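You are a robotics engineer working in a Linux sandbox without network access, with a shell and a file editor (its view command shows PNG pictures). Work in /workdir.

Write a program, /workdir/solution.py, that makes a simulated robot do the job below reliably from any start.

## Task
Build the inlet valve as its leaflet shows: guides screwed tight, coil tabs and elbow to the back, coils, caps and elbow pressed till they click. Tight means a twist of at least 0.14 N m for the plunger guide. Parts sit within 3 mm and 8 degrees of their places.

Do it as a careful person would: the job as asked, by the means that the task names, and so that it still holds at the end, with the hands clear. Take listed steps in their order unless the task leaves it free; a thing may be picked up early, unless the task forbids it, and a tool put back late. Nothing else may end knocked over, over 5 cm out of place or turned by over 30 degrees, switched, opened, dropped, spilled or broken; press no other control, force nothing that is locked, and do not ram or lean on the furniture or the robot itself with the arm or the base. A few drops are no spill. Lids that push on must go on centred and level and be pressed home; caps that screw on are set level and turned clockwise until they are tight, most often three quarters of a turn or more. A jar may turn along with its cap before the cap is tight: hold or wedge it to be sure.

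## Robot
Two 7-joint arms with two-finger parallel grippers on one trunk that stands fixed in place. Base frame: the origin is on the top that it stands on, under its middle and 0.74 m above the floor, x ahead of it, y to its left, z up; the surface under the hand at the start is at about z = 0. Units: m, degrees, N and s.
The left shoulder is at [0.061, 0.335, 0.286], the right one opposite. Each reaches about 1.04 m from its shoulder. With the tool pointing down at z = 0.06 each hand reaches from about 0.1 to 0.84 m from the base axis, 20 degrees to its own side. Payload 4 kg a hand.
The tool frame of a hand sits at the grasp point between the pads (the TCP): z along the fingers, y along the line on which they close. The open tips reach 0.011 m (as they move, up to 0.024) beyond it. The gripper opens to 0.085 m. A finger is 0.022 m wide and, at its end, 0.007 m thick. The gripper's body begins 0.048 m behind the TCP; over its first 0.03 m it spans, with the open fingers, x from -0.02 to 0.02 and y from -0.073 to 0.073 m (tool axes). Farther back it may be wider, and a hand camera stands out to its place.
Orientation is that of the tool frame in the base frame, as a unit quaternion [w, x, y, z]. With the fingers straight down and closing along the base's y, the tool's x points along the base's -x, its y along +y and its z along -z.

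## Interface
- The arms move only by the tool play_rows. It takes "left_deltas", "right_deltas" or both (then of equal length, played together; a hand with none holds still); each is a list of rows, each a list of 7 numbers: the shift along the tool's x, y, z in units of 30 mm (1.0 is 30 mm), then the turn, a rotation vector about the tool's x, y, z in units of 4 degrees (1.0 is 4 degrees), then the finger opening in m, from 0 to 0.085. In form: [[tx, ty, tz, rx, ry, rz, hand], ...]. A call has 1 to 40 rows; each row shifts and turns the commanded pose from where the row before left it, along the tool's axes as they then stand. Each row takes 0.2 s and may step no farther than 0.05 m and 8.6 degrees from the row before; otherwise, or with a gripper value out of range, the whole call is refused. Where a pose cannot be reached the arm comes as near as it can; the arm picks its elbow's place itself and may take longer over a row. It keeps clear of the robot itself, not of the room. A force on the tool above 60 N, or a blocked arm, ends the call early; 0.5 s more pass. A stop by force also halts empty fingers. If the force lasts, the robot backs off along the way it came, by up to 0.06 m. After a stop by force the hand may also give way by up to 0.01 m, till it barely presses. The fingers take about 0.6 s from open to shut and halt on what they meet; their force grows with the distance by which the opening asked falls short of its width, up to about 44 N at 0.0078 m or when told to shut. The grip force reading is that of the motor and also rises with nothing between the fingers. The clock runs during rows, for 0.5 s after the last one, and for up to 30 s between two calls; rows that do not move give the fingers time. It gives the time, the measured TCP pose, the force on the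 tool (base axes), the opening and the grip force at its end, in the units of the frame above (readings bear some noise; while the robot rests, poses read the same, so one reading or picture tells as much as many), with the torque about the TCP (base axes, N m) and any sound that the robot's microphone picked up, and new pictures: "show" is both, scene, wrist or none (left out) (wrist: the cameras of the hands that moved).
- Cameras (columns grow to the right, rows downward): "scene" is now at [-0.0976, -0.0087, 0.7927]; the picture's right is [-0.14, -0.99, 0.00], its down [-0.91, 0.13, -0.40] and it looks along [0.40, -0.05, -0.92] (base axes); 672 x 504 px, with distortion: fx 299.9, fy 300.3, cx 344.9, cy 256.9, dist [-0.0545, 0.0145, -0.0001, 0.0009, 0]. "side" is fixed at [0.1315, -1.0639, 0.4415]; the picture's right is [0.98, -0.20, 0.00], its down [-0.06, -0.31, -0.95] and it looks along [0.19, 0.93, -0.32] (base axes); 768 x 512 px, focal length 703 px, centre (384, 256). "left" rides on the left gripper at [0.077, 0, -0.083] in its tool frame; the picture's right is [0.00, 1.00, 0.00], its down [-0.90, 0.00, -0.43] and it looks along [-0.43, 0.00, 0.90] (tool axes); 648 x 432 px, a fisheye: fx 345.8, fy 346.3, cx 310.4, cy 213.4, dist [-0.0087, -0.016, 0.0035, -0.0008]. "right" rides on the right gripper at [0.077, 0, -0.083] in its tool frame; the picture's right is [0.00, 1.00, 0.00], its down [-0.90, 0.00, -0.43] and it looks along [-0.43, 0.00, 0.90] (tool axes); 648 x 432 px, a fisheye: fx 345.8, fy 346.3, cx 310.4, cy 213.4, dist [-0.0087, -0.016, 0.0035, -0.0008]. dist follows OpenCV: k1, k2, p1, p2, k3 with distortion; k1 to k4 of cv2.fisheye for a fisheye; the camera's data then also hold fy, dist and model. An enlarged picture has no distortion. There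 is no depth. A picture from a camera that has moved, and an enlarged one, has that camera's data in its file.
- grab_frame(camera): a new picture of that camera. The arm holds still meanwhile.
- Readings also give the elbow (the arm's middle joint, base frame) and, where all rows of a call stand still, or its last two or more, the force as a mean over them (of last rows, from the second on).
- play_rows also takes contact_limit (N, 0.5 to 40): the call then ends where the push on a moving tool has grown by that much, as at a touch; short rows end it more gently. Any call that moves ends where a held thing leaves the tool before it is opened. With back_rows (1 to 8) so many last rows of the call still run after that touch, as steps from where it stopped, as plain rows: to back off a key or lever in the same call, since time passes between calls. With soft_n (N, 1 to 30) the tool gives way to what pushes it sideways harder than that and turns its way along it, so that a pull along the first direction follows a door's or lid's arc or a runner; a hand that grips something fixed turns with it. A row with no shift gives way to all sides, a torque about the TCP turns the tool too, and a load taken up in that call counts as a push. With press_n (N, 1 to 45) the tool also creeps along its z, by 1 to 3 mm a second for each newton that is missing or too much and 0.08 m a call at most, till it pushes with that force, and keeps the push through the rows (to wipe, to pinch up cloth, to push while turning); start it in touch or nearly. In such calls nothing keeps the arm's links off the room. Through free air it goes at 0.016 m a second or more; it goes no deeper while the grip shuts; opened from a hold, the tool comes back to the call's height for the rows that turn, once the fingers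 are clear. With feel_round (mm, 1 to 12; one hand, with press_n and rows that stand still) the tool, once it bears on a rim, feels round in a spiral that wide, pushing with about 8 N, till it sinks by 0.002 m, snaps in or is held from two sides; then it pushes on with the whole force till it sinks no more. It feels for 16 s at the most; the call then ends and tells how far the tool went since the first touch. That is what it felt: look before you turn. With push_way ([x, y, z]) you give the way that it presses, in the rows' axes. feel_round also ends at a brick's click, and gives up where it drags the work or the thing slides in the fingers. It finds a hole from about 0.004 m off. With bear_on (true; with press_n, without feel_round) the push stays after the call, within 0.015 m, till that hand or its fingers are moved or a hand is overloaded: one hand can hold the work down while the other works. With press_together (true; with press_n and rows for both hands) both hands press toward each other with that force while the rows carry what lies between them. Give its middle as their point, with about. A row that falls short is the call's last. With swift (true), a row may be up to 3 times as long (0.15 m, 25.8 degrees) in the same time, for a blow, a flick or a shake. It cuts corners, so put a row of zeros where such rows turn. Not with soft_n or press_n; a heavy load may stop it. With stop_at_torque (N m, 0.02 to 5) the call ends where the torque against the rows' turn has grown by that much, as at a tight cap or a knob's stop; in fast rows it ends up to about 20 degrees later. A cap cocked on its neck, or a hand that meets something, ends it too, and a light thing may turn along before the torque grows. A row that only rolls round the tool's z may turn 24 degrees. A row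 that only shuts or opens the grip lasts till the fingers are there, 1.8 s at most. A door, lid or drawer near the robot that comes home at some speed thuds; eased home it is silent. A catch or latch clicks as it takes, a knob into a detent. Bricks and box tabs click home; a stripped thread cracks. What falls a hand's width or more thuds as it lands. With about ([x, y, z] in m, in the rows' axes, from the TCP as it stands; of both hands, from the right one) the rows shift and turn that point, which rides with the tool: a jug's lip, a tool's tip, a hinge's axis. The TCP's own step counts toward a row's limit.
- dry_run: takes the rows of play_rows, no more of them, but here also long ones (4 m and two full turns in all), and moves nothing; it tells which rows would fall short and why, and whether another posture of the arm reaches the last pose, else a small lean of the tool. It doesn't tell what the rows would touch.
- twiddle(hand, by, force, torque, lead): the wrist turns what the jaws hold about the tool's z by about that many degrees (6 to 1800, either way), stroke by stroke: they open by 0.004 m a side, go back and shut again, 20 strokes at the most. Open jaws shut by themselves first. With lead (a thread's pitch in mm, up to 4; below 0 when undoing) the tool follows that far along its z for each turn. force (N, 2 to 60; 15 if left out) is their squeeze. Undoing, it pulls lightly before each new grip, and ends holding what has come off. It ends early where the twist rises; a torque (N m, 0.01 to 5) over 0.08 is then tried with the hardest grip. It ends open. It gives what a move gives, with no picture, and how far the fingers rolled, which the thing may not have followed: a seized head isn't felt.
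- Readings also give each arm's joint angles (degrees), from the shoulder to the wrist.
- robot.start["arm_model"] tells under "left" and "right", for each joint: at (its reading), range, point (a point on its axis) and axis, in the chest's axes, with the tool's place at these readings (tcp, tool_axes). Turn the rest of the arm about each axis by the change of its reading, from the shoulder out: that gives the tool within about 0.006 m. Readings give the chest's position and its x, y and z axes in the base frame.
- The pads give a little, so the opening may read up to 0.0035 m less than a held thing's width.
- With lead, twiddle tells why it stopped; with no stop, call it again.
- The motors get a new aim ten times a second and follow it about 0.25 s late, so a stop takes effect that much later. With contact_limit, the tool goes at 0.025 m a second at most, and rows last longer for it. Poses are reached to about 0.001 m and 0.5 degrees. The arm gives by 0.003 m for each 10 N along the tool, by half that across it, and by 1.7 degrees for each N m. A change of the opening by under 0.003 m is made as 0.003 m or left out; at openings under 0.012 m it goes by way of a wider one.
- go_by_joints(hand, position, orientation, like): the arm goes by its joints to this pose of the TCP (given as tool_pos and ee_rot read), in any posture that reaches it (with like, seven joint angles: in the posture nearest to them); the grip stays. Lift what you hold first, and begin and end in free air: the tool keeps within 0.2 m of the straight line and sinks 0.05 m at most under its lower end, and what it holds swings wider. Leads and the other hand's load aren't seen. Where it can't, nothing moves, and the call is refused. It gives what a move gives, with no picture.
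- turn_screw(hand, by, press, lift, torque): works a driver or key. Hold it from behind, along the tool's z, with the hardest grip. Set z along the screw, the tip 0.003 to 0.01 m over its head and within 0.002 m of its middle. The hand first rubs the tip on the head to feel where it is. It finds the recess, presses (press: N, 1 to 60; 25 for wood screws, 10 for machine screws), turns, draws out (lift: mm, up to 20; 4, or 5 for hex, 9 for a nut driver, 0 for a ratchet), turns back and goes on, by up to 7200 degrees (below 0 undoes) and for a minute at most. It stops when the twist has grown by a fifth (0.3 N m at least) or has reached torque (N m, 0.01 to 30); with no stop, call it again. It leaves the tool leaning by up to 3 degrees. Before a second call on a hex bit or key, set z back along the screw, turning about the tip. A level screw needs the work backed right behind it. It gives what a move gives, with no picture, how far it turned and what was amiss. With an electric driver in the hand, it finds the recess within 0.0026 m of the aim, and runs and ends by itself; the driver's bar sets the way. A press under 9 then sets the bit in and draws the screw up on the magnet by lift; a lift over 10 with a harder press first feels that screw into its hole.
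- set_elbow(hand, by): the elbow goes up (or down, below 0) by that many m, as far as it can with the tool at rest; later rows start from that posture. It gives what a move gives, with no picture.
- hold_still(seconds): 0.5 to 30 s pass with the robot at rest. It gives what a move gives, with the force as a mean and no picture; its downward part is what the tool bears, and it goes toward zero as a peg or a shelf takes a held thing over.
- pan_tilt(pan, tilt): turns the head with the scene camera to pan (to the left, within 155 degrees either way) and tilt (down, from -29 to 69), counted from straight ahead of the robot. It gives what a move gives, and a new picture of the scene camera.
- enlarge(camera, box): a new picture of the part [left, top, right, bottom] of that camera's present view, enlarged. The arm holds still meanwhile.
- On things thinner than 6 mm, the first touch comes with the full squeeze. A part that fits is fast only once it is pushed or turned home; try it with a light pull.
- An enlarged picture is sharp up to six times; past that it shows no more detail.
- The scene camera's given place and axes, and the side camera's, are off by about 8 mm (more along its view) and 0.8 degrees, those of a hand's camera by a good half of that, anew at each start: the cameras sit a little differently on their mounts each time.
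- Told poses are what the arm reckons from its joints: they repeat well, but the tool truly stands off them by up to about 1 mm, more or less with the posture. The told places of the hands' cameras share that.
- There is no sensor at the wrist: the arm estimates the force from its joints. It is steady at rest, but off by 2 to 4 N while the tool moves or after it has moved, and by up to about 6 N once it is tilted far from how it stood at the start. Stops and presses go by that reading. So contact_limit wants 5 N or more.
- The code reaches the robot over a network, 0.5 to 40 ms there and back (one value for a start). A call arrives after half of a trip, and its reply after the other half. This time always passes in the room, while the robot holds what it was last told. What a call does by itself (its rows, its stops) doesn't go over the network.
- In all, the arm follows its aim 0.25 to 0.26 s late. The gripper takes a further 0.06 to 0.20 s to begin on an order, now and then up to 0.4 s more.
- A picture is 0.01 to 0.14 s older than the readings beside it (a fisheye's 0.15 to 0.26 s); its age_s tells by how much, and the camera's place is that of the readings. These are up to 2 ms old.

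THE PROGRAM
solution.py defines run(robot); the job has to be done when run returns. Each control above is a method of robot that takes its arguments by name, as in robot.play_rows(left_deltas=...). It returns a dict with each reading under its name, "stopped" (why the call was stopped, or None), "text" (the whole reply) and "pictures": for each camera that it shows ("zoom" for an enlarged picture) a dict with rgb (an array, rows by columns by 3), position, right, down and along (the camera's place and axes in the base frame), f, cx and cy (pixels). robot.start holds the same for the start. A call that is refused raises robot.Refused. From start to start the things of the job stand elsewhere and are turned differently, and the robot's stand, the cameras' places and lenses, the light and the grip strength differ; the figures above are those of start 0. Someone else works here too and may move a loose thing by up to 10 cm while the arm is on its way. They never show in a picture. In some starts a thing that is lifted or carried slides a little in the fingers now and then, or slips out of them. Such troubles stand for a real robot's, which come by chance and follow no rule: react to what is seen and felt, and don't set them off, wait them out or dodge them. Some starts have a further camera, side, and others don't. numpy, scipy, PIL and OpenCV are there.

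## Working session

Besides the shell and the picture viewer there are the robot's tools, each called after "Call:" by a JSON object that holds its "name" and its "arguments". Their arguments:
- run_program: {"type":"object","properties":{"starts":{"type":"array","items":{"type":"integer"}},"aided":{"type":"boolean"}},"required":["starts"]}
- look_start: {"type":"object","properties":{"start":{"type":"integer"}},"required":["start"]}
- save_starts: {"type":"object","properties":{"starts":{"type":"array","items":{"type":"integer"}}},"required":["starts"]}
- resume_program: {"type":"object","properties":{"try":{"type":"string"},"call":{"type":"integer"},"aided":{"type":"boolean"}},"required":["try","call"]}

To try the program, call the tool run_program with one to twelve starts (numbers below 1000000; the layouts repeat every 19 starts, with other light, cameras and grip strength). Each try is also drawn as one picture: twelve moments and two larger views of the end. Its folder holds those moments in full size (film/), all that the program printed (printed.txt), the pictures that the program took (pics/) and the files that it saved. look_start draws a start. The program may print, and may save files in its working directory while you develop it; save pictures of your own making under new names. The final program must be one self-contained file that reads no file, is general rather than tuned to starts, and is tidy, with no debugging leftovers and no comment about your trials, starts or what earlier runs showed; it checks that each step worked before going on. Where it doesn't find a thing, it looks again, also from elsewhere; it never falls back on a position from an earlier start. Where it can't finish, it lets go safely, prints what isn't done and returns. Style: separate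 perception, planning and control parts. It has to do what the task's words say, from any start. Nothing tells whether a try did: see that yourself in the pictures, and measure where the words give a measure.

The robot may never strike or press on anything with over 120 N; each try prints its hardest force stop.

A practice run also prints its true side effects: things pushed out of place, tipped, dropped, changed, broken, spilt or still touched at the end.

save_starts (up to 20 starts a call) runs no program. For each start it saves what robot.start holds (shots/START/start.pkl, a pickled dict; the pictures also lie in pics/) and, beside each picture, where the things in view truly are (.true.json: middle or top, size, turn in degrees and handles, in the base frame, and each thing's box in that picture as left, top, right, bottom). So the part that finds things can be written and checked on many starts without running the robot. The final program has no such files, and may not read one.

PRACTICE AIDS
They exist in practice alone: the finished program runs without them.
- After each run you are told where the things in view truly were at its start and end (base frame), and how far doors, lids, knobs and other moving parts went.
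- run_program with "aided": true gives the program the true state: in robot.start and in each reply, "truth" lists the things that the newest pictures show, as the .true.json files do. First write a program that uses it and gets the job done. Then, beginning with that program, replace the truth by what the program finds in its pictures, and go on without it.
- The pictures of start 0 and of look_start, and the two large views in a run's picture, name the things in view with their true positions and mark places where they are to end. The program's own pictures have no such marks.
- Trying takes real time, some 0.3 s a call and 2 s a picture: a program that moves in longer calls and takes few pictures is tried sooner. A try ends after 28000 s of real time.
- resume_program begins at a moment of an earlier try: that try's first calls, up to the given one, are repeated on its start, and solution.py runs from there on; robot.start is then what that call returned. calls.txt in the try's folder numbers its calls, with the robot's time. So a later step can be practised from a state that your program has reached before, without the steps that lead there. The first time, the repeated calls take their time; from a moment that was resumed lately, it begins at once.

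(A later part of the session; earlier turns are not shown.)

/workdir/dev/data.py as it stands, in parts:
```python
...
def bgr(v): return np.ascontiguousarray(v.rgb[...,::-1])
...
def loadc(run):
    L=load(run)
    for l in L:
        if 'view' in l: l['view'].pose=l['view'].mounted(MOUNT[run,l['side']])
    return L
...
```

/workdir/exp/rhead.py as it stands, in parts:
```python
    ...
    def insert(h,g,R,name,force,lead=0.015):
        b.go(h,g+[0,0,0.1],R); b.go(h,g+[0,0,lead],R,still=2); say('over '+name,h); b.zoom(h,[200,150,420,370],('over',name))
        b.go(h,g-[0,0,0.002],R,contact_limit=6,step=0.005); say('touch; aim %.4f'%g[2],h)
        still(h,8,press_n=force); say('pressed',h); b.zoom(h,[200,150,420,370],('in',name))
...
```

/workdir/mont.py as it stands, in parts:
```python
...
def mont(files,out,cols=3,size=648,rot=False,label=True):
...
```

```bash
cd /workdir && cat src/c_views.py src/d_bench.py src/d_finding.py src/d_spotting.py
```

```text
# ======================================================================================
# Perception: pictures, and fitting models to the edges in them
# ======================================================================================

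def camera_frame(picture):
    axes = np.array([picture["right"], picture["down"], picture["along"]], float).T
    return frame(Rotation.from_matrix(axes).as_matrix(), picture["position"])


class View:
    """An undistorted picture with the pose of its camera (x right, y down, z along the view)."""

    def __init__(self, picture, tool=None, mounting=None):
        self.rgb = np.asarray(picture["rgb"])
        self.size = np.array(self.rgb.shape[1::-1])
        self.focal = float(picture["f"])
        self.centre = np.array([picture["cx"], picture["cy"]]) - 0.5
        self.told = camera_frame(picture)
        self.tool = tool
        self.pose = self.told if mounting is None else self.mounted(mounting)
        self.blinds = []        # (model, pose) of the things that may stand in the way

    @property
    def eye(self):
        return self.pose[:3, 3]

    def mounted(self, mounting):
        """The pose of the view if its hand camera sits by so much off its nominal place."""
        camera = self.tool @ CAMERA_ON_TOOL
        return camera @ mounting @ inverse(camera) @ self.told

    def pixels(self, in_camera):
        return self.focal * in_camera[..., :2] / np.maximum(in_camera[..., 2:], 1e-3) + self.centre

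    def project(self, points):
        return self.pixels(carry(inverse(self.pose), np.asarray(points)))

    def rays(self, pixels):
        flat = (np.asarray(pixels, float) - self.centre) / self.focal
        return unit(np.concatenate([flat, np.ones_like(flat[..., :1])], -1) @ self.pose[:3, :3].T)

    def at_height(self, pixels, height):
        rays = self.rays(pixels)
        return self.eye + rays * (height - self.eye[2]) / np.minimum(rays[..., 2:], -1e-3)

    def within(self, pixels, margin=0):
        return np.all((pixels >= margin) & (pixels <= self.size - 1 - margin), axis=-1)

    def unblocked(self, points):
        """Whether each point lies in the picture with no known thing before it."""
        clear = self.within(self.project(points), 3)
        for model, pose in self.blinds:
            local = inverse(pose)
            clear[clear] = ~model.hides(carry(local, points[clear]), carry(local, self.eye))
        return clear

    def slopes(self, blur):
        """Colour gradients (x then y) of a picture with its shadows lifted, and their noise."""
        tones = cv2.GaussianBlur(np.log(self.rgb.astype(np.float32) + 25), (0, 0), blur)
        slopes = [cv2.Sobel(tones, -1, *order, scale=blur / 8) for order in ((1, 0), (0, 1))]
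        return slopes, float(np.percentile(np.linalg.norm(slopes[0][::4, ::4], axis=-1), 30))

    def edges_across(self, pixels, normals, reach):
        """Offsets (px) and strengths (0 to 1) of the edges that cross each search line."""
        step = max(1.0, reach / 8)
        (slope_x, slope_y), noise = self.slopes(2 ** (round(2 * np.log2(step)) / 2) * 1.1)
        count = int(np.ceil(reach / step)) + 1
        offsets = np.arange(-count, count + 1) * step
        spots = (pixels[:, None] + offsets[:, None] * normals[:, None]).astype(np.float32)
        gx, gy = (cv2.remap(g, spots, None, cv2.INTER_LINEAR) for g in (slope_x, slope_y))
        nx, ny = normals[:, None, :1], normals[:, None, 1:]
        across, along = np.linalg.norm(gx * nx + gy * ny, axis=-1), np.linalg.norm(gy * nx - gx * ny, axis=-1)
        before, here, after = across[:, :-2], across[:, 1:-1], across[:, 2:]
        peak = (here > before) & (here >= after)
        fine = 0.5 * (before - after) / np.minimum(before - 2 * here + after, -1e-9)
        power = np.maximum(here - 1.5 * along[:, 1:-1], 0) ** 2 * peak
        return offsets[1:-1] + step * fine * peak, power / (power + (0.012 + 3 * noise) ** 2)


class Sighting:
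    """The visible edge points of a model at some pose, and the picture's edges near them."""

    def __init__(self, view, model, in_camera, reach):
        points, directions = model.lines(inverse(in_camera)[:3, 3])
        seen = view.unblocked(carry(view.pose @ in_camera, points))
        self.view, self.points, self.share_seen = view, points[seen], seen.mean() if len(seen) else 0.0
        spots = carry(in_camera, self.points)
        self.pixels = view.pixels(spots)
        run = view.pixels(carry(in_camera, self.points + 1e-4 * directions[seen])) - self.pixels
        self.scale = view.focal / max(np.median(spots[:, 2]) if len(spots) else 1.0, 0.02)
        self.normals = unit(run[:, ::-1] * (1, -1))
        self.lengths = np.minimum(np.linalg.norm(run, axis=1) / (1e-4 * self.scale), 1.0)
        self.offsets = self.strengths = np.zeros((0, 1))
        if len(spots):
            self.offsets, self.strengths = view.edges_across(self.pixels, self.normals, max(reach * self.scale, 3))

    def moved(self, in_camera):
        """How far (px) each edge point goes across its edge when the model takes another pose."""
        return np.sum((self.view.pixels(carry(in_camera, self.points)) - self.pixels) * self.normals, axis=1)

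    def match(self, moved, spread):
        """For each edge point: the way (px) to the picture's edges, and how sure that is."""
        gaps = self.offsets - moved[:, None]
        weights = self.strengths * np.exp(-0.5 * (gaps / max(spread * self.scale, 0.8)) ** 2)
        total = weights.sum(1)
        return (weights * gaps).sum(1) / (total + 1e-9), self.lengths * np.minimum(total, 1.0)


def fit_edges(subjects, poses_for, loose, reaches, start=None):
    """Finds the unknowns that lay models' edges on their pictures' edges.

    subjects is a list of (view, model); poses_for(unknowns) gives each model's pose in its
    camera; loose tells how far each unknown may be expected to stray from zero; reaches are
    the ever shorter distances over which edges are sought. Returns the unknowns and, for each
    subject, the share of its edges that the picture bears out.
    """
    loose = np.asarray(loose, float)
    unknowns = np.zeros(len(loose)) if start is None else np.array(start, float)
    for reach in reaches:
        poses = poses_for(unknowns)
        sightings = [Sighting(view, model, pose, reach) for (view, model), pose in zip(subjects, poses)]
        nudged = [poses_for(unknowns + 1e-5 * axis) for axis in np.eye(len(loose))]
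        slopes = [np.stack([s.moved(other[i]) for other in nudged], 1) / 1e-5 for i, s in enumerate(sightings)]
        change = np.zeros(len(loose))
        for spread in reach * np.array([0.6, 0.6, 0.5, 0.4, 0.3, 0.3]):
            normal, pull = np.diag(loose ** -2.0), -(unknowns + change) / loose ** 2
            for sighting, slope in zip(sightings, slopes):
                gaps, weights = sighting.match(slope @ change, spread)
                weights = weights / max(3 * spread * sighting.scale, 2.0) ** 2
                normal = normal + slope.T @ (slope * weights[:, None])
                pull = pull + slope.T @ (weights * gaps)
            change += 1.3 * np.linalg.solve(normal, pull)
        unknowns = unknowns + change
    support = [s.match(slope @ change, 0.25 * MM)[1].sum() / max(s.lengths.sum(), 20.0)
               for s, slope in zip(sightings, slopes)]
    return unknowns, np.array(support)


class Setback(Exception):
    """Something did not go as planned, so things have to be looked at anew."""


@dataclasses.dataclass(eq=False)
class Thing:
    kind: Kind
    pose: np.ndarray
    support: float = 0.0        # the share of its edges that the pictures bore out
    score: float = 0.0          # all that spoke for it, as an area
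    share: float = 0.0          # that as a share of all that could have

    @property
    def credible(self):
        return self.support > 0.25 and self.share > 0.15

    @property
    def sure(self):
        return self.support > 0.5 and self.share > 0.35

    def clashes(self, other):
        """Whether the two would take up the same room."""
        if np.linalg.norm(self.middle - other.middle) > self.radius + other.radius:
            return False
        small, large = sorted((self, other), key=lambda thing: thing.radius)
        points = carry(inverse(large.pose) @ small.pose, small.kind.model.skin(2 * MM)[0])
        return (np.mean(large.kind.model.distance(points) < -0.5 * MM) > 0.08
                or np.linalg.norm(self.middle - other.middle) < small.radius / 2)

    @property
    def middle(self):
        return carry(self.pose, self.kind.model.bounds[0])

    @property
    def radius(self):
        return self.kind.model.bounds[1]

    @property
    def tilt(self):
        return angle_between(self.pose[:3, 2], UP)


class Bench:
    """What is known of the board, the valve and the loose things round it."""

    def __init__(self, board):
        self.board = board
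        self.valve = None
        self.loose = []

    def ground(self, points):
        """The height of the table, the board or the valve's plate under each point, edges aside."""
        height = np.zeros(points.shape[:-1])
        levels = [(self.board, BOARD_HALF, BOARD_TOP)]
        if self.valve:
            levels.append((self.valve.pose, PLATE_HALF, PLATE_TOP))
        for pose, half, top in levels:
            over = np.all(np.abs(carry(inverse(pose), points)[..., :2]) <= half - 2.5 * MM, axis=-1)
            height[over] = pose[2, 3] + top
        return height

    def gap_under(self, kind, pose):
        points = carry(pose, kind.model.skin(2 * MM)[0])
        return np.min(points[:, 2] - self.ground(points))

    def things(self, without=None):
        return [thing for thing in (self.valve, *self.loose) if thing is not None and thing is not without]

    def obstacles(self, side, without=None):
        return [(BOARD, self.board), (ROOM, self.board), (ROBOT[side], np.eye(4)),
                *((thing.kind.model, thing.pose) for thing in self.things(without))]

    def blinds(self, target, size, without=None):
        """The things that are near enough to hide a target, other than the target itself."""
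        return [(thing.kind.model, thing.pose) for thing in self.things(without)
                if size / 4 < np.linalg.norm(thing.middle - target) < size + thing.radius + 50 * MM]


def find_board(view):
    """The rough pose of the board, a grey rectangle with wood round it, or None."""
    cell, rim = 5 * MM, 40 * MM
    xs, ys = np.arange(-0.1, 0.8, cell), np.arange(-0.8, 0.8, cell)
    best, best_score = None, 0.3
    tones = np.log(view.rgb.astype(np.float32) + 10)
    warmth = cv2.GaussianBlur(tones[..., 0] - tones[..., 2], (0, 0), 1.5)
    inner, outer = (np.rint(2 * (BOARD_HALF[::-1] + extra) / cell).astype(int) // 2 * 2 + 1 for extra in (0, rim))
    for yaw in range(-12, 13, 2):
        grid = carry(turn("z", yaw), np.stack(np.broadcast_arrays(xs[:, None], ys, BOARD_TOP), -1))
        seen = cv2.remap(warmth, view.project(grid).astype(np.float32), None, cv2.INTER_LINEAR)
        wood = ramp(seen, *np.percentile(seen, (35, 75))).astype(np.float32)
        inside, whole = (cv2.boxFilter(wood, -1, tuple(size), normalize=False) for size in (inner, outer))
        score = (whole - inside) / (outer.prod() - inner.prod()) - 2 * inside / inner.prod()
        where = np.unravel_index(score.argmax(), score.shape)
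        if score[where] > best_score:
            best, best_score = shift(*grid[where][:2]) @ turn("z", yaw), score[where]
    return best


# Each paint as ranges of brightness, red over green and green over blue, in logarithms against
# the board's grey; then what it costs to find something else where that paint should be.
PAINTS = {
    "red": ((-9, 9), (0.48, 9), (-0.3, 0.35), 1.0),
    "blue": ((-9, 9), (-9, -0.04), (-9, -0.22), 1.0),
    "green": ((-9, 9), (-9, -0.2), (0.1, 9), 1.0),
    "yellow": ((-9, 9), (0.05, 0.6), (0.62, 9), 1.0),
    "brown": ((-1.2, 9), (0.2, 0.48), (0.15, 0.62), 1.0),
    "black": ((-9, -0.55), (-0.14, 0.14), (-0.14, 0.2), 0.7),
    "white": ((0.1, 9), (-0.03, 0.1), (0.035, 0.2), 0.3),
    "steel": ((-1.4, 9), (-0.1, 0.1), (-0.1, 0.13), 0.25),
}
EDGE_WAYS = 8           # edges are sorted into so many directions
EDGE_WORTH = 3 * MM     # an edge counts as much as a strip of paint this wide


@functools.lru_cache(maxsize=None)
def aspect(model, direction):
    """What shows of a model from afar: points on its paints and edges, as (point, way, paint, worth)."""
    middle, radius = model.bounds
    eye = middle + 0.3 * unit(direction)
    points, normals, paints = model.skin(round(radius / 8, 3))
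    areas = np.sum(normals * unit(eye - points), axis=1)
    seen = (areas > 0) & np.isin(paints, list(PAINTS))
    seen[seen] = ~model.hides(points[seen], eye)
    every = max(1, round(radius / 9 / model.step))
    edges, ways = (column[::every] for column in model.lines(eye))
    lengths = every * model.step * np.linalg.norm(np.cross(ways, unit(direction)), axis=1)
    return (np.vstack([points[seen], edges]), np.vstack([0 * points[seen], ways]),
            np.array([list(PAINTS).index(paint) for paint in paints[seen]] + [-1] * len(edges)),
            np.concatenate([areas[seen], EDGE_WORTH * lengths]))


class Clues:
    """Coarse maps of how much each spot of a view speaks for each paint and each direction of edge."""

    CELL, BORDER = 0.9 * MM, 110

    def __init__(self, view, grey):
        self.view = view
        self.shrink = self.CELL * view.focal / np.linalg.norm(view.at_height(view.size / 2, 0.02) - view.eye)
        size = np.rint(view.size / self.shrink).astype(int)
        self.shrink = view.size / size
        tones = np.log(cv2.resize(view.rgb.astype(np.float32), size, interpolation=cv2.INTER_AREA) + 8) - grey
        features = tones.mean(-1), tones[..., 0] - tones[..., 1], tones[..., 1] - tones[..., 2]
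        maps, self.paints = [], {}
        for paint, (*ranges, cost) in PAINTS.items():
            match = np.prod([ramp(feature, low - soft, low + soft) * ramp(feature, high + soft, high - soft)
                             for feature, (low, high), soft in zip(features, ranges, (0.2, 0.04, 0.04))], axis=0)
            self.paints[paint] = match * ramp(cv2.blur(match, (91, 91)), 0.7, 0.15)
            if paint == "steel":        # it mirrors what is round it, but never quite
                levels = np.clip(features[0] * 50 + 128, 0, 255).astype(np.uint8)
                odd = ramp(np.abs(levels.astype(np.float32) - cv2.medianBlur(levels, 31)), 4, 20)
                self.paints[paint] = np.maximum(0.5 * odd, match * cv2.medianBlur(np.uint8(match < 0.5), 31))
            maps.append(self.paints[paint] - cost * (1 - match))
        maps += self.edge_maps(size)
        self.maps = np.pad(np.array(maps, np.float32), ((0, 0), (self.BORDER,) * 2, (self.BORDER,) * 2))

    def edge_maps(self, size):
        (slope_x, slope_y), noise = self.view.slopes(max(1.1, round(0.35 * self.shrink[0], 1)))
        xx, yy, xy = (np.sum(a * b, axis=-1) for a, b in ((slope_x, slope_x), (slope_y, slope_y), (slope_x, slope_y)))
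        power, way = np.hypot(xx - yy, 2 * xy), np.arctan2(2 * xy, xx - yy)
        strength = power / (power + (0.02 + 3 * noise) ** 2)
        spread = np.ones((int(2 * self.shrink[0]) | 1,) * 2, np.uint8)
        maps = []
        for angle in np.arange(EDGE_WAYS) * 2 * np.pi / EDGE_WAYS:
            along = cv2.dilate(strength * np.maximum(np.cos(way - np.float32(angle)), 0) ** 2, spread)
            along = cv2.resize(along, size, interpolation=cv2.INTER_AREA)
            maps.append(along - cv2.blur(along, (25, 25)) - 0.15)
        return maps

    def places(self, pixels):
        """Indices into the flattened first map."""
        spots = np.floor((pixels + 0.5) / self.shrink).astype(int) + self.BORDER
        return spots[..., 1] * self.maps.shape[2] + spots[..., 0]

    def stencil(self, model, pose):
        """The places in the maps that speak for a model at a pose, and what each is worth."""
        direction = unit(carry(inverse(pose), self.view.eye) - model.bounds[0])
        points, ways, paints, worth = aspect(model, tuple(np.rint(4 * direction)))
        in_camera = inverse(self.view.pose) @ pose
        pixels = self.view.pixels(carry(in_camera, points))
        run = self.view.pixels(carry(in_camera, points + 1e-4 * ways)) - pixels
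        way = np.rint(np.arctan2(-run[:, 0], run[:, 1]) / np.pi * EDGE_WAYS).astype(int) % EDGE_WAYS
        layers = np.where(paints < 0, len(PAINTS) + way, paints)
        return layers * self.maps[0].size + self.places(pixels), worth

    def weigh(self, thing):
        """All that speaks for a thing (as an area), and that as a share of all that could."""
        places, worth = self.stencil(thing.kind.model, thing.pose)
        score = self.maps.take(places, mode="clip") @ worth
        return score, score / worth.sum()

    def leads(self, kind):
        """Pixels at which a thing of this kind may have its middle."""
        radius = kind.model.bounds[1]
        every, span = int(np.clip(radius / 11 / self.CELL, 1, 5)), int(1.2 * radius / self.CELL) | 1
        rows, columns = np.nonzero(cv2.blur(self.paints[kind.colour], (span, span))[::every, ::every] > 0.07)
        return (every * np.stack([columns, rows], 1) + 0.5) * self.shrink - 0.5

    def guesses(self, kind, rests, pixels):
        """For each cluster of leads and each way of lying: the best (score, kind, rotation, pixel)."""
        view, (middle, radius) = self.view, kind.model.bounds
        while len(pixels):
            centre = pixels[0]
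            for _ in range(3):
                near = np.abs(pixels - centre).max(1) <= radius / self.CELL * self.shrink[0]
                centre = pixels[near].mean(0)
            cluster, pixels = pixels[near], pixels[~near]
            origin, offsets = view.at_height(centre, 0.02), self.places(cluster) - self.places(centre)
            for tilt, spin in rests:
                tries = []
                for yaw in [0] if kind.round and tilt % 180 == 0 else range(0, 360, 15):
                    rotation = turns("z", yaw) @ turns("y", tilt) @ turns("z", spin)
                    places, worth = self.stencil(kind.model, shifts(origin) @ rotation @ shifts(-middle))
                    scores = self.maps.take(offsets[:, None] + places, mode="clip") @ worth.astype(np.float32)
                    if scores.max() > 0.12 * worth.sum():
                        tries.append((scores.max(), kind, rotation, cluster[scores.argmax()]))
                yield from sorted(tries, key=lambda guess: -guess[0])[:1]


def board_grey(view, bench):
    """The board's tone in a view, or None if too little of it shows."""
    pixels = np.stack(np.meshgrid(*(np.arange(8, n, 16) for n in view.size)), -1).reshape(-1, 2)
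    pixels = pixels[bench.ground(view.at_height(pixels, BOARD_TOP)) == BOARD_TOP]
    tones = np.log(view.rgb[pixels[:, 1], pixels[:, 0]].astype(np.float32) + 8)
    tones = tones[np.ptp(tones, axis=1) < 0.25] if len(tones) else tones
    return np.median(tones, axis=0) if len(tones) > 200 else None


def rested(bench, kind, pose, eye):
    """The pose, slid along the line of sight until the thing touches the ground."""
    ray = carry(pose, kind.model.bounds[0]) - eye
    for _ in range(3):
        pose = shifts(-bench.gap_under(kind, pose) * ray / ray[2]) @ pose
    return pose


def fit_thing(kind, pose, views, reaches, standing):
    """A thing fitted to the edges in the views; one that is standing keeps its height and tilt."""
    middle = carry(pose, kind.model.bounds[0])

    def placed(unknowns):
        return shifts(middle) @ small_move(unknowns) @ shifts(-middle) @ pose

    cameras = [inverse(view.pose) for view in views]
    loose = (4 * MM, 4 * MM, 0.05 * MM, 1e-3, 1e-3, 0.3) if standing else (4 * MM, 4 * MM, 2 * MM, 0.2, 0.2, 0.2)
    unknowns, support = fit_edges([(view, kind.model) for view in views],
                                  lambda u: [camera @ placed(u) for camera in cameras], loose, np.array(reaches) * MM)
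    return Thing(kind, placed(unknowns), support.min())


def open_leads(clues, bench, kind, known):
    """The leads for a kind that point at free room on the table."""
    view, pixels = clues.view, clues.leads(kind)
    floor = view.at_height(pixels, bench.ground(view.at_height(pixels, BOARD_TOP))[:, None] + 3 * MM)
    free = view.unblocked(floor)
    for model, pose in ((ROOM, bench.board), (FEET, np.eye(4)), *((t.kind.model, t.pose) for t in known)):
        local = inverse(pose)
        free[free] = ~model.hides(carry(local, floor[free]), carry(local, view.eye))
    return pixels[free]


def examine(clues, bench, kind, rotation, pixel):
    """Fits one guess to the view."""
    view, (middle, radius) = clues.view, kind.model.bounds
    standing = abs(rotation[2, 2]) > 0.99
    pose = rested(bench, kind, shifts(view.at_height(pixel, 0.02)) @ rotation @ shifts(-middle), view.eye)
    thing = fit_thing(kind, pose, [view], (max(radius / MM / (15 if standing else 6), 2.5), 2, 1), standing)
    thing.pose = rested(bench, kind, thing.pose, view.eye)
    thing.score, thing.share = clues.weigh(thing)
    return thing


def spot(clues, bench, kinds, known):
    """The things of these kinds that a view shows besides the known ones."""
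    view, found = clues.view, []
    for colour, standing in itertools.product(dict.fromkeys(kind.colour for kind in kinds), (True, False)):
        guesses = [guess for kind in kinds if kind.colour == colour for guess in clues.guesses(
            kind, [rest for rest in kind.rests if (rest[0] == 0) == standing],
            open_leads(clues, bench, kind, known + [thing for thing in found if thing.sure]))]
        guesses.sort(key=lambda guess: -guess[0])
        for _ in range(6):
            if not guesses:
                break
            reach = guesses[0][1].model.bounds[1] / clues.CELL * clues.shrink[0]
            near = [np.linalg.norm(guess[3] - guesses[0][3]) < reach for guess in guesses]
            rivals = [examine(clues, bench, *guess[1:]) for guess in list(itertools.compress(guesses, near))[:3]]
            guesses = [guess for guess, used in zip(guesses, near) if not used]
            best = max(rivals, key=lambda thing: thing.score)
            clashes = [thing for thing in found if thing.clashes(best)]
            if (best.credible and shows_whole(view, best) and not any(thing.clashes(best) for thing in known)
                    and best.score > sum(thing.score for thing in clashes)):
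                found = [thing for thing in found if thing not in clashes] + [best]
    return found


def shows_whole(view, thing):
    points = carry(thing.pose, thing.kind.model.skin(round(thing.radius / 4, 3))[0])
    return view.unblocked(points).mean() > 0.9
```

```bash
cd /workdir && cat src/e_kinematics.py src/f_planning.py src/g_control.py; cat dev/collect.py dev/data.py dev/rec.py dev/t_cal.py dev/t_spot.py dev/show_spots.py build.sh pr.sh mont.py
```

```text
# ======================================================================================
# Planning: what the arms can reach, what is in the way, and routes
# ======================================================================================

class Kinematics:
    """An arm with its elbow straight up. Angles count in degrees about +z and +y in turn."""

    def __init__(self, model, chest):
        move, points, axes = chest, [], []
        for at, point, axis in zip(model["at"], np.array(model["point"]), np.array(model["axis"])):
            points.append(carry(move, point))
            axes.append(move[:3, :3] @ axis)
            move = move @ shifts(point) @ turn(axis, -at) @ shifts(-point)
        tool = move @ frame(np.array(model["tool_axes"]).T, model["tcp"])
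        self.signs = np.sign(np.array(axes)[:, 1:].sum(1))
        self.shoulder = np.array([*points[0][:2], points[1][2]])
        self.upper, self.fore = points[3][2] - points[1][2], points[5][2] - points[3][2]
        self.aside = points[5][1] - points[0][1]
        self.hand = shifts(-points[5]) @ tool

    def pose(self, angles):
        base, lift, _, bend, twist, pitch, roll = np.moveaxis(angles, -1, 0)
        return (shifts(self.shoulder) @ turns("z", base) @ turns("y", lift) @ shift(0, self.aside, self.upper)
                @ turns("y", bend) @ shift(z=self.fore) @ turns("z", twist) @ turns("y", pitch) @ turns("z", roll)
                @ self.hand)

    def postures(self, poses):
        """The angles for each pose, with the wrist folded one way and the other."""
        wrists = poses @ inverse(self.hand)
        x, y, z = np.moveaxis(wrists[..., :3, 3] - self.shoulder, -1, 0)
        out = np.sqrt(np.maximum(x * x + y * y - self.aside ** 2, 1e-6))
        base = np.degrees(np.arctan2(y, x) - np.arctan2(self.aside, out))
        cosine = (out * out + z * z - self.upper ** 2 - self.fore ** 2) / (2 * self.upper * self.fore)
        bend = np.arccos(np.clip(cosine, -1, 1))
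        lift = np.arctan2(out, z) - np.arctan2(self.fore * np.sin(bend), self.upper + self.fore * np.cos(bend))
        rest = turns("y", -np.degrees(lift + bend)) @ turns("z", -base) @ wrists
        twist = np.degrees(np.arctan2(rest[..., 1, 2], rest[..., 0, 2]))
        pitch = np.degrees(np.arccos(np.clip(rest[..., 2, 2], -1, 1)))
        roll = np.degrees(np.arctan2(rest[..., 2, 1], -rest[..., 2, 0]))
        arm = [base, np.degrees(lift), 0 * base, np.degrees(bend)]
        return np.stack([np.stack(arm + [twist, pitch, roll], -1),
                         np.stack(arm + [wrapped(twist + 180), -pitch, wrapped(roll + 180)], -1)], -2)

    @staticmethod
    def awkwardness(angles):
        """About 0 for an easy posture, 1 and more near the joints' ends, infinite beyond them."""
        base, _, _, bend, twist, pitch, roll = np.moveaxis(np.abs(angles), -1, 0)
        near = np.stack([ramp(base, 90, 150), ramp(bend, 132, 143), ramp(bend, 55, 15), ramp(twist, 80, 165),
                         ramp(pitch, 98, 114), ramp(roll, 130, 168)])
        return np.where(near.max(0) < 1, 2 * (near ** 2).sum(0) + 0.5 * ramp(pitch, 20, 0), np.inf)

    def strain(self, poses):
        return self.awkwardness(self.postures(poses)).min(-1)

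    def way(self, start, joints, goal):
        """Tool poses from start to goal along which no joint has to pass its end."""
        now = np.array(joints) * self.signs
        starts, goals = self.postures(start), self.postures(goal)
        starts[:, 4::2] = now[4::2] + wrapped(starts[:, 4::2] - now[4::2])
        first = starts[np.argmin(np.abs(starts - now)[:, 4:].sum(1))]
        last = goals[np.argmin(np.minimum(self.awkwardness(goals), 50) + np.abs(goals - first).sum(1) / 200)]
        shares = np.linspace(0, 1, 2 + int(np.abs(last - first).max() / 8))[1:]
        poses = self.pose(first + np.outer(shares, last - first))
        poses[:, 2, 3] = start[2, 3] + shares * (goal[2, 3] - start[2, 3])
        return [*poses[:-1], goal]


@dataclasses.dataclass(eq=False)
class Grasp:
    """A pinch: the tool's pose in the part's frame, the width pinched and the opening to come with."""

    grip: np.ndarray
    width: float
    opening: float = 0.0


def hand_points(opening, load=None):
    """Points all over the hand, and over the part that it carries (a Thing in the tool frame)."""
    points = hand_shape(round(opening / MM))[1]
    if load is None:
        return points
    return np.vstack([points, carry(load.pose, load.kind.model.skin(3 * MM)[0])])


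def clearance(poses, points, obstacles, enough=20 * MM):
    """For each pose of the points, the least distance to any (model, pose), up to what is enough."""
    spots = carry(poses, points)
    gaps = np.full(spots.shape[:-1], enough)
    for model, pose in obstacles:
        middle, radius = model.bounds
        near = np.sum((spots - carry(pose, middle)) ** 2, axis=-1) < (radius + enough) ** 2
        if near.any():
            gaps[near] = np.minimum(gaps[near], model.distance(carry(inverse(pose), spots[near])))
    return gaps.min(-1)


def sight_line(tool):
    """Where the hand camera is, for one tool pose or a stack of them."""
    return (tool @ CAMERA_ON_TOOL)[..., :3, 3]


def vantages(arm, bench, target, distance, slant, seen_from=(), size=20 * MM):
    """Tool poses, best first, from which the hand camera sees the target beside the fingers.

    slant is the wanted angle between the line of sight and the vertical; seen_from lists the
    places of earlier views, which the new one should differ from.
    """
    spot = carry(CAMERA_ON_TOOL, distance * turn("x", 12)[:3, 2])
    own_slant = angle_between(spot - CAMERA_ON_TOOL[:3, 3], UP)
    headings, slants = np.meshgrid(np.arange(0, 360, 15), slant + np.array([-14, 0, 14]))
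    poses = (shifts(target) @ turns("z", headings.ravel()) @ turns("y", own_slant - slants.ravel()) @ TOOL_DOWN
             @ shifts(-spot))
    eyes = sight_line(poses)
    cost = arm.kinematics.strain(poses) + np.abs(slants.ravel() - slant) / 20
    cost += angle_between(poses[:, :3, 0], arm.pose[:3, 0]) / 200
    for eye in seen_from:
        cost += 3 * ramp(angle_between(eyes - target, eye - target), 40, 0)
    tried = np.argsort(cost)[:30]
    tried = tried[np.isfinite(cost[tried])]
    tried = tried[clearance(poses[tried], hand_points(arm.opening, arm.load), bench.obstacles(arm.side)) > 12 * MM]
    around = target + size * np.vstack([np.eye(3), -np.eye(3)[:2], np.zeros(3)]) / 2
    for model, pose in bench.blinds(target, size):
        local = inverse(pose)
        cost[tried] += [2 * model.hides(carry(local, around), carry(local, eye)).mean() for eye in eyes[tried]]
    return poses[tried[np.argsort(cost[tried])]]


def route(arm, bench, goal):
    """The legs of a way to the goal: straight if that is short and free, else up, across and down."""
    start, obstacles = arm.pose, bench.obstacles(arm.side)
    points = hand_points(arm.opening, arm.load)
    way = np.array(arm.kinematics.way(start, arm.joints, goal))
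    margin = min(12 * MM, clearance(np.array([start, goal]), points, obstacles).min() - 1 * MM)
    lowest = carry(way, points)[..., 2].min(1)
    for floor in (-np.inf, *np.arange(0.06, 0.34, 0.04)):
        across = shifts(np.maximum(floor - lowest, 0)[:, None] * UP) @ way
        rise = shift(z=max(floor - carry(start, points)[:, 2].min(), 0)) @ start
        if clearance(np.array(stepped([rise, *across], 15 * MM, 8)), points, obstacles).min() >= margin:
            return [[rise], list(across), [goal]]
    raise Setback("no free way for the hand")


def stepped(poses, stride, swing):
    """The poses after the first, with enough more between them to keep each step small."""
    result = []
    for a, b in zip(poses, poses[1:]):
        distance, angle = apart(a, b)
        count = max(1, int(np.ceil(max(distance / stride, angle / swing))))
        result += [between(a, b, (i + 1) / count) for i in range(count)]
    return result


# ======================================================================================
# Control: moving an arm, gripping and taking pictures
# ======================================================================================

class Arm:
    """One arm with its hand and camera. Both arms share the dict of the latest readings."""

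    def __init__(self, robot, side, readings):
        self.robot, self.side, self.readings = robot, side, readings
        chest = frame(np.array(readings["chest axes"]).T, readings["chest position"])
        self.kinematics = Kinematics(robot.start["arm_model"][side], chest)
        self.lens = robot.start["pictures"][side]
        self.mounting = np.eye(4)
        self.opening = FULL_OPENING
        self.load = None        # the Thing in the fingers, with its pose in the tool frame

    def call(self, control, **arguments):
        try:
            reply = getattr(self.robot, control)(**arguments)
        except self.robot.Refused as refusal:
            raise Setback(f"{control} was refused: {refusal}") from None
        self.readings.update(reply)
        return reply

    def reading(self, name):
        return np.array(self.readings[f"{self.side}_{name}"])

    @property
    def pose(self):
        return frame(Rotation.from_quat(np.roll(self.reading("ee_rot"), -1)).as_matrix(), self.reading("tool_pos"))

    @property
    def joints(self):
        return self.reading("joint angles")

    def play(self, moves, **options):
        """Plays steps (three shifts and a rotation vector each) until they end or a call stops."""
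        scale = np.repeat([30 * MM, np.radians(4)], 3)
        rows = [[*map(float, move / scale), float(self.opening)] for move in moves]
        for first in range(0, len(rows), 40):
            reply = self.call("play_rows", **{f"{self.side}_deltas": rows[first:first + 40]}, **options)
            if reply["stopped"]:
                break
        return reply

    def follow(self, poses, stride=45 * MM, **options):
        way = [self.pose] + stepped([self.pose, *poses], stride, 8)
        return self.play([move_between(a, b) for a, b in zip(way, way[1:])] + [np.zeros(6)], **options)

    def stay(self, rows, **options):
        return self.play(np.zeros((rows, 6)), **options)

    def is_at(self, pose, distance=3 * MM, angle=2.0):
        return np.all(np.less(apart(self.pose, pose), (distance, angle)))

    def travel(self, bench, goal):
        """Goes to a pose in free air."""
        for leg in route(self, bench, goal):
            if len(leg) == 1 and self.is_at(leg[0], 1 * MM, 0.5):
                continue
            for part in np.array_split(np.array(leg), 1 + len(leg) // 14):
                stopped = self.follow(part)["stopped"]
                if stopped:
                    raise Setback(f"the {self.side} arm was stopped on its way: {stopped}")
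                self.raise_elbow()
            if not self.is_at(leg[-1], 5 * MM, 3):
                self.follow(leg[-1:])
            if not self.is_at(leg[-1], 5 * MM, 3):
                self.unwind(leg[-1])

    def raise_elbow(self):
        lift = self.kinematics.postures(self.pose)[0, 1]
        highest = self.kinematics.shoulder[2] + self.kinematics.upper * np.cos(np.radians(lift))
        if self.reading("elbow")[2] < highest - 15 * MM:
            self.call("set_elbow", hand=self.side, by=0.3)

    def unwind(self, goal):
        """Goes by the joints, to a posture with the elbow up and room in the wrist."""
        postures = self.kinematics.postures(goal)
        like = postures[np.argmin(self.kinematics.awkwardness(postures))] * self.kinematics.signs
        self.call("go_by_joints", hand=self.side, position=goal[:3, 3].tolist(), like=like.tolist(),
                  orientation=np.roll(Rotation.from_matrix(goal[:3, :3]).as_quat(), 1).tolist())
        if not self.is_at(goal, 5 * MM, 3):
            raise Setback(f"the {self.side} arm fell short of its goal")

    def resting_pose(self):
        roll = np.clip(self.joints[6] * self.kinematics.signs[6], -100, 100)
        return self.kinematics.pose(np.array([25 * OUTWARD[self.side], 0, 0, 100, 0, 80, roll]))

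    def grip(self, opening):
        self.opening = float(np.clip(opening, 0, FULL_OPENING))
        self.stay(3)
        return self.reading("width")

    def picture(self, target, radius):
        """An enlarged view of a ball round the target."""
        sight = carry(inverse(self.pose @ CAMERA_ON_TOOL @ self.mounting), target)
        focal, size = self.lens["f"], np.array(self.lens["rgb"].shape[1::-1])
        middle = (self.lens["cx"], self.lens["cy"]) + focal * unit(sight[:2]) * np.radians(angle_between(sight, UP))
        half = int(np.clip(focal * np.arctan(radius / np.linalg.norm(sight)), 54, size.min() / 2 - 1))
        middle = np.clip(np.rint(middle), half, size - half).astype(int)
        reply = self.call("enlarge", camera=self.side, box=[*map(int, middle - half), *map(int, middle + half)])
        return View(reply["pictures"]["zoom"], self.pose, self.mounting)
def run(robot):
    readings = dict(robot.start)
    arms = {s: Arm(robot, s, readings) for s in ('left', 'right')}
    bench = Bench(find_board(View(robot.start['pictures']['scene'])))
    truth = robot.start['truth']
    LOG.append(dict(tag='start', truth=truth, board=bench.board))
    valve = [t for t in truth if t['name'] == 'valve body'][0]
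    bench.valve = Thing(VALVE, shift(valve['centre'][0], valve['centre'][1], 0.011))
    park = {s: shift(0.33, k * 0.47, 0.30) @ TOOL_DOWN for s, k in (('left', 1), ('right', -1))}
    try:
        for s in arms: arms[s].unwind(arms[s].resting_pose())
        for s, ys in (('left', (0.285, 0.095)), ('right', (-0.285, -0.095))):
            arm = arms[s]
            for x, y in ((-0.16, ys[0]), (0.04, ys[0]), (0.04, ys[1]), (-0.16, ys[1])):
                target = carry(bench.board, np.array([x, y, 0.015]))
                arm.travel(bench, vantages(arm, bench, target, 0.34, 15)[0])
                keep(arm, arm.picture(target, 0.15), 'tile')
            eyes = []
            for slant in (15, 35, 35):
                target = bench.valve.middle
                arm.travel(bench, vantages(arm, bench, target, 0.24, slant, eyes)[0])
                v = arm.picture(target, 0.085); eyes.append(v.pose[:3, 3]); keep(arm, v, 'valve')
            for t in truth:
                c = np.array(t['centre'])
                if t['name'].startswith('valve ') and 'diaph' not in t['name'] or (c[1] > valve['centre'][1]) != (s == 'left'): continue
                if t['tilt'] == 0 and 'plunger' not in t['name']: continue
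                eyes = []
                for slant in (25, 35):
                    arm.travel(bench, vantages(arm, bench, c, 0.2, slant, eyes)[0])
                    v = arm.picture(c, 0.04); eyes.append(v.pose[:3, 3]); keep(arm, v, ('part', t['name'], t['centre']))
            arm.travel(bench, arm.resting_pose())
    finally:
        save()
import sys,pickle,glob,time; sys.path.insert(0,'/workdir')
from lib import *
from mont import mont
np.set_printoptions(precision=4,suppress=True,linewidth=170)
def load(run):
    L=pickle.load(open(glob.glob('/workdir/runs/%s/log.pkl'%run)[0],'rb'))
    for l in L:
        if 'view' in l:
            v=View.__new__(View); v.__dict__.update(l['view']); v.rgb=cv2.imdecode(np.frombuffer(v.rgb,np.uint8),1); l['view']=v
    return L
def bgr(v): return np.ascontiguousarray(v.rgb[...,::-1])
def draw(im,v,model,pose,col=(0,255,255),scale=1):
    p,_=model.lines(carry(inverse(pose),v.pose[:3,3]))
    for x,y in (v.project(carry(pose,p))+.5)*scale-.5: cv2.circle(im,(int(round(x*4)),int(round(y*4))),2,col,-1,cv2.LINE_AA,2)
    return im
MOUNT=pickle.load(open('/workdir/dev/mount.pkl','rb'))
RUNS=sorted({k[0] for k in MOUNT})
def loadc(run):
    L=load(run)
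    for l in L:
        if 'view' in l: l['view'].pose=l['view'].mounted(MOUNT[run,l['side']])
    return L
def rect(v,x0,x1,y0,y1,z,cell):
    g=np.stack(np.broadcast_arrays(np.arange(x1,x0,-cell)[:,None],np.arange(y1,y0,-cell),z),-1)
    return cv2.remap(bgr(v),v.project(g).astype(np.float32),None,cv2.INTER_LINEAR)
NAMES={'valve diaphragm':DIAPHRAGM,'steel plunger':PLUNGER,'filter screen':SCREEN,'plunger guide':GUIDE,'red coil':COILS['red'],'blue coil':COILS['blue'],'red dust cap':CAPS['red'],'blue dust cap':CAPS['blue'],'outlet elbow':ELBOW,'valve body':VALVE}
def true_pose(t):
    """pose from the truth, where it can be told (else None)"""
    k=NAMES[t['name']]; c=np.array(t['centre'])
    if k is VALVE: return shift(c[0],c[1],0.011)@turn('z',t['yaw']+90)
    if t['tilt']==0:
        R=turn('z',t['yaw']+90); off=np.array([0.007 if 'coil' in t['name'] else 0,0,k.height/2])
        p=shifts(c)@R@shifts(-off); p[2,3]=t['foot_top_z'][0]; return p
    if k is GUIDE: return shifts(c)@turn('z',t['yaw'])@turn('y',t['tilt'])@shift(z=-k.height/2)
def box_centre(th):
    p=th.kind.model.skin(2*MM)[0]; return carry(th.pose,(p.min(0)+p.max(0))/2)


# ---- development only ----
import pickle, time
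np.set_printoptions(precision=4, suppress=True, linewidth=170)
LOG = []
def pack(rgb): return cv2.imencode('.png', np.ascontiguousarray(rgb))[1].tobytes()
def keep(arm, view, tag):
    v = dict(view.__dict__); v['rgb'] = pack(view.rgb); v['blinds'] = []
    LOG.append(dict(tag=tag, side=arm.side, view=v, truth=arm.readings.get('truth'), joints=arm.joints, opening=arm.opening))
def save(): pickle.dump(LOG, open('log.pkl', 'wb'))
import sys; sys.path.insert(0,'dev')
from data import *
def calibrate(views, valve):
    def placed(u): return valve.pose @ small_move(np.array([*u[:3], 0, 0, u[3]]))
    def poses_for(u): return [inverse(view.mounted(small_move(u[4:]))) @ placed(u) for view in views]
    loose = [5*MM,5*MM,0.02*MM,0.05]+[4*MM]*3+[0.01]*3
    u,s=fit_edges([(v,valve.kind.model) for v in views],poses_for,loose,np.array([9,6,4,2.5,1.5,1])*MM)
    return u,s
out={}
for r in ['017_start1']+sorted(x[5:] for x in glob.glob('runs/01[89]*')):
    L=load(r); T=L[0]['truth']; c=[t for t in T if t['name']=='valve body'][0]['centre']
    for side in ('left','right'):
        V=[l['view'] for l in L if l['tag']=='valve' and l['side']==side]
        t0=time.time(); u,s=calibrate(V,Thing(VALVE,shift(c[0],c[1],0.011)))
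        print(r,side,(u[:3]*1000).round(1),np.degrees(u[3]).round(2),(u[4:7]*1000).round(1),np.degrees(u[7:]).round(2),s.round(2),round(time.time()-t0,1))
        out[r,side]=small_move(u[4:])
pickle.dump(out,open('dev/mount.pkl','wb'))
import sys; sys.path.insert(0,'dev')
from data import *
import collections
KINDS=[VALVE,ELBOW,*COILS.values(),*CAPS.values(),SCREEN,*HOLDERS,GUIDE,DIAPHRAGM,PLUNGER]
rows=[]; tm=collections.Counter()
for r in sys.argv[1:] or RUNS:
    L=loadc(r); T=L[0]['truth']; b=[t for t in T if 'board' in t['name']][0]['centre']
    bench=Bench(shift(b[0],b[1])); valve=Thing(VALVE,true_pose([t for t in T if t['name']=='valve body'][0]))
    for i,l in enumerate([l for l in L if l['tag']=='tile']):
        v=l['view']; v.blinds=[(hand_shape(85)[0],v.tool)]
        t0=time.time(); clues=Clues(v,board_grey(v,bench)); tm['clues']+=time.time()-t0
        t0=time.time(); bench.valve=None; F=spot(clues,bench,[VALVE],[]); tm['valve']+=time.time()-t0
        t0=time.time(); bench.valve=valve; F+=spot(clues,bench,LOOSE_KINDS,[valve]); tm['parts']+=time.time()-t0
        for th in F:
            k=th.kind; c=box_centre(th); best=min([t for t in T if t['name'] in NAMES],key=lambda t:np.linalg.norm(c-t['centre']))
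            d=np.linalg.norm(c-best['centre']); ok=NAMES[best['name']] is k and d<0.008
            if k.name=='holder': ok=min(np.linalg.norm(c[:2]-b[:2]-h) for h in ((.019,.139),(-.114,-.123),(-.052,.186)))<0.006
            rows.append(dict(run=r,tile=i,kind=k.name,K=KINDS.index(k),pose=th.pose,d=d,near=best['name'],ok=ok,tilt=th.tilt,ttilt=best['tilt'],sup=th.support,score=th.score*1e6,share=th.share,px=v.project(th.middle),tc=best['centre']))
    for t in T:
        if t['name'] in NAMES and not any(x['ok'] and x['run']==r and x['tc']==t['centre'] and x['kind']!='holder' for x in rows): print('MISSED',r,t['name'],t['centre'],t['tilt'])
pickle.dump(rows,open('dev/spots.pkl','wb')); print({k:round(x,1) for k,x in tm.items()})
for k in dict.fromkeys(x.name for x in KINDS):
    for ok in (True,False):
        R=[x for x in rows if x['kind']==k and x['ok']==ok]
        if R: print('%-10s %-5s %3d'%(k,ok,len(R)),*[f+str(np.percentile([x[f] for x in R],[0,10,50,90,100]).round(2 if f in('sup','share') else 0)) for f in('sup','share','score')])
import sys; sys.path.insert(0,'dev')
from data import *
KINDS=[VALVE,ELBOW,*COILS.values(),*CAPS.values(),SCREEN,*HOLDERS,GUIDE,DIAPHRAGM,PLUNGER]
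R=[x for x in pickle.load(open('dev/spots.pkl','rb')) if eval(sys.argv[1])]
R.sort(key=lambda x:eval(sys.argv[2])); ims=[]; C={}
for x in R[:int(sys.argv[3]) if len(sys.argv)>3 else 40]:
    if x['run'] not in C: C[x['run']]=[l['view'] for l in loadc(x['run']) if l['tag']=='tile']
    v=C[x['run']][x['tile']]; k=KINDS[x['K']]; h=int(max(k.model.bounds[1]*2600,45)); c=x['px'].astype(int)+h; s=2
    im=cv2.resize(bgr(v),None,fx=s,fy=s); raw=im.copy(); p,_=k.model.lines(carry(inverse(x['pose']),v.eye))
    for a,b in ((v.project(carry(x['pose'],p))+.5)*s).astype(int): cv2.circle(im,(a,b),0,(0,255,255))
    im=cv2.copyMakeBorder(im,h*s,h*s,h*s,h*s,0)[max(0,c[1]-h)*s:(c[1]+h)*s,max(0,c[0]-h)*s:(c[0]+h)*s]; im=cv2.resize(im,(190,190))
    cv2.putText(im,'%s %s/%d %d'%(x['kind'][:5],x['run'][9:],x['tile'],x['tilt']),(2,12),0,.45,(0,255,0) if x['ok'] else (80,80,255),1); cv2.putText(im,'%.2f %.2f %d'%(x['sup'],x['share'],x['score']),(2,184),0,.45,(255,255,255),1); ims.append(im)
mont(ims,'pics/a.png',10,190)
#!/bin/sh
# build.sh            -> solution.py (final form)
# build.sh dev/x.py   -> solution.py with the dev file(s) appended
cd /workdir
cat src/0_head.py src/[a-z]_*.py > lib.py
cat lib.py "$@" > solution.py
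python3 -c "import ast;ast.parse(open('solution.py').read())" && wc -l solution.py
grep -v '^left_\|^right_\|^t:\|^chest\|^head\|^[a-z_]*pos:' runs/$1*/printed.txt | sed 's/"[a-z]* joints allow[^]]*\]//; s/the force on the tool changed by as much as was asked; the commanded pose now lies on the row.s line, as far along as the tool got/CONTACT/g' | cut -c1-${2:-300}
import sys,cv2,numpy as np
def mont(files,out,cols=3,size=648,rot=False,label=True):
    ims=[]
    for f in files:
        im=cv2.imread(f) if isinstance(f,str) else f
        if rot: im=cv2.rotate(im,cv2.ROTATE_180)
        s=size/max(im.shape[:2]); im=cv2.resize(im,None,fx=s,fy=s,interpolation=cv2.INTER_AREA if s<1 else cv2.INTER_CUBIC)
        if label and isinstance(f,str): cv2.putText(im,f.split('/')[-1][:-4],(3,14),0,0.5,(0,255,255),1)
        ims.append(im)
    H=max(i.shape[0] for i in ims);W=max(i.shape[1] for i in ims)
    ims=[cv2.copyMakeBorder(i,0,H-i.shape[0],0,W-i.shape[1],0) for i in ims]
    while len(ims)%cols: ims.append(np.zeros_like(ims[0]))
    cv2.imwrite(out,np.vstack([np.hstack(ims[r:r+cols]) for r in range(0,len(ims),cols)]))
if __name__=='__main__':
    mont(sys.argv[4:],sys.argv[1],int(sys.argv[2]),int(sys.argv[3]))
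```

View /workdir/start0/pics/000_scene.png

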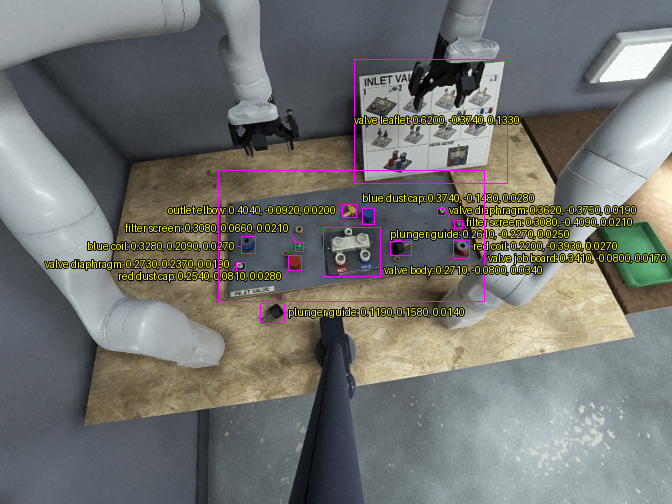

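```bash
cd /workdir && python3 - <<'E'
import sys; sys.path.insert(0,'dev')
from data import *
L=loadc('018_start9')
ims=[bgr(l['view']) for l in L if l['tag']=='tile']
mont(ims,'pics/a.png',4,480)
for t in L[0]['truth']: print(t)
E
```

```text
{'name': 'valve diaphragm', 'centre': [0.16, 0.251, 0.009], 'size': [0.022, 0.022, 0.015], 'yaw': 105.0, 'tilt': 109, 'foot_top_z': [-0.008, 0.026]}
{'name': 'steel plunger', 'centre': [0.165, -0.104, 0.004], 'size': [0.008, 0.008, 0.03], 'yaw': 88.0, 'tilt': 90, 'foot_top_z': [-0.002, 0.01]}
{'name': 'filter screen', 'centre': [0.319, 0.173, 0.021], 'size': [0.025, 0.025, 0.02], 'yaw': 77.0, 'tilt': 0, 'foot_top_z': [0.011, 0.031]}
{'name': 'valve diaphragm', 'centre': [0.379, -0.171, 0.019], 'size': [0.022, 0.022, 0.015], 'yaw': 169.0, 'tilt': 0, 'foot_top_z': [0.011, 0.026]}
{'name': 'steel plunger', 'centre': [0.336, 0.236, 0.026], 'size': [0.008, 0.008, 0.03], 'yaw': -64.0, 'tilt': 0, 'foot_top_z': [0.011, 0.041]}
{'name': 'filter screen', 'centre': [0.417, -0.066, 0.021], 'size': [0.025, 0.025, 0.02], 'yaw': -169.0, 'tilt': 0, 'foot_top_z': [0.011, 0.031]}
{'name': 'plunger guide', 'centre': [0.165, 0.313, 0.014], 'size': [0.036, 0.036, 0.058], 'yaw': -125.0, 'tilt': 106, 'foot_top_z': [-0.016, 0.043]}
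{'name': 'red coil', 'centre': [0.155, -0.031, 0.016], 'size': [0.032, 0.047, 0.032], 'yaw': -38.0, 'tilt': 0, 'foot_top_z': [0.0, 0.032]}
{'name': 'red dust cap', 'centre': [0.144, 0.175, 0.016], 'size': [0.033, 0.033, 0.033], 'yaw': 101.0, 'tilt': 89, 'foot_top_z': [-0.007, 0.039]}
{'name': 'plunger guide', 'centre': [0.175, -0.299, 0.021], 'size': [0.036, 0.036, 0.058], 'yaw': -179.0, 'tilt': 124, 'foot_top_z': [-0.01, 0.052]}
{'name': 'blue coil', 'centre': [0.416, 0.093, 0.027], 'size': [0.032, 0.047, 0.032], 'yaw': 167.0, 'tilt': 0, 'foot_top_z': [0.011, 0.043]}
{'name': 'blue dust cap', 'centre': [0.388, -0.26, 0.028], 'size': [0.033, 0.033, 0.033], 'yaw': 43.0, 'tilt': 0, 'foot_top_z': [0.011, 0.044]}
{'name': 'outlet elbow', 'centre': [0.374, 0.297, 0.02], 'size': [0.018, 0.041, 0.034], 'yaw': 171.0, 'tilt': 90, 'foot_top_z': [0.011, 0.029]}
{'name': 'valve body', 'centre': [0.271, 0.02, 0.034], 'size': [0.144, 0.132, 0.046], 'yaw': -90.0, 'tilt': 0, 'foot_top_z': [0.011, 0.057]}
{'name': 'valve job board', 'centre': [0.341, 0.02, 0.017], 'size': [0.74, 0.32, 0.033], 'yaw': -90.0, 'tilt': 0, 'foot_top_z': [0.0, 0.033]}
{'name': 'valve leaflet', 'centre': [0.611, -0.25, 0.133], 'size': [0.42, 0.193, 0.265], 'yaw': -90.0, 'tilt': 0, 'foot_top_z': [0.0, 0.265]}
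```

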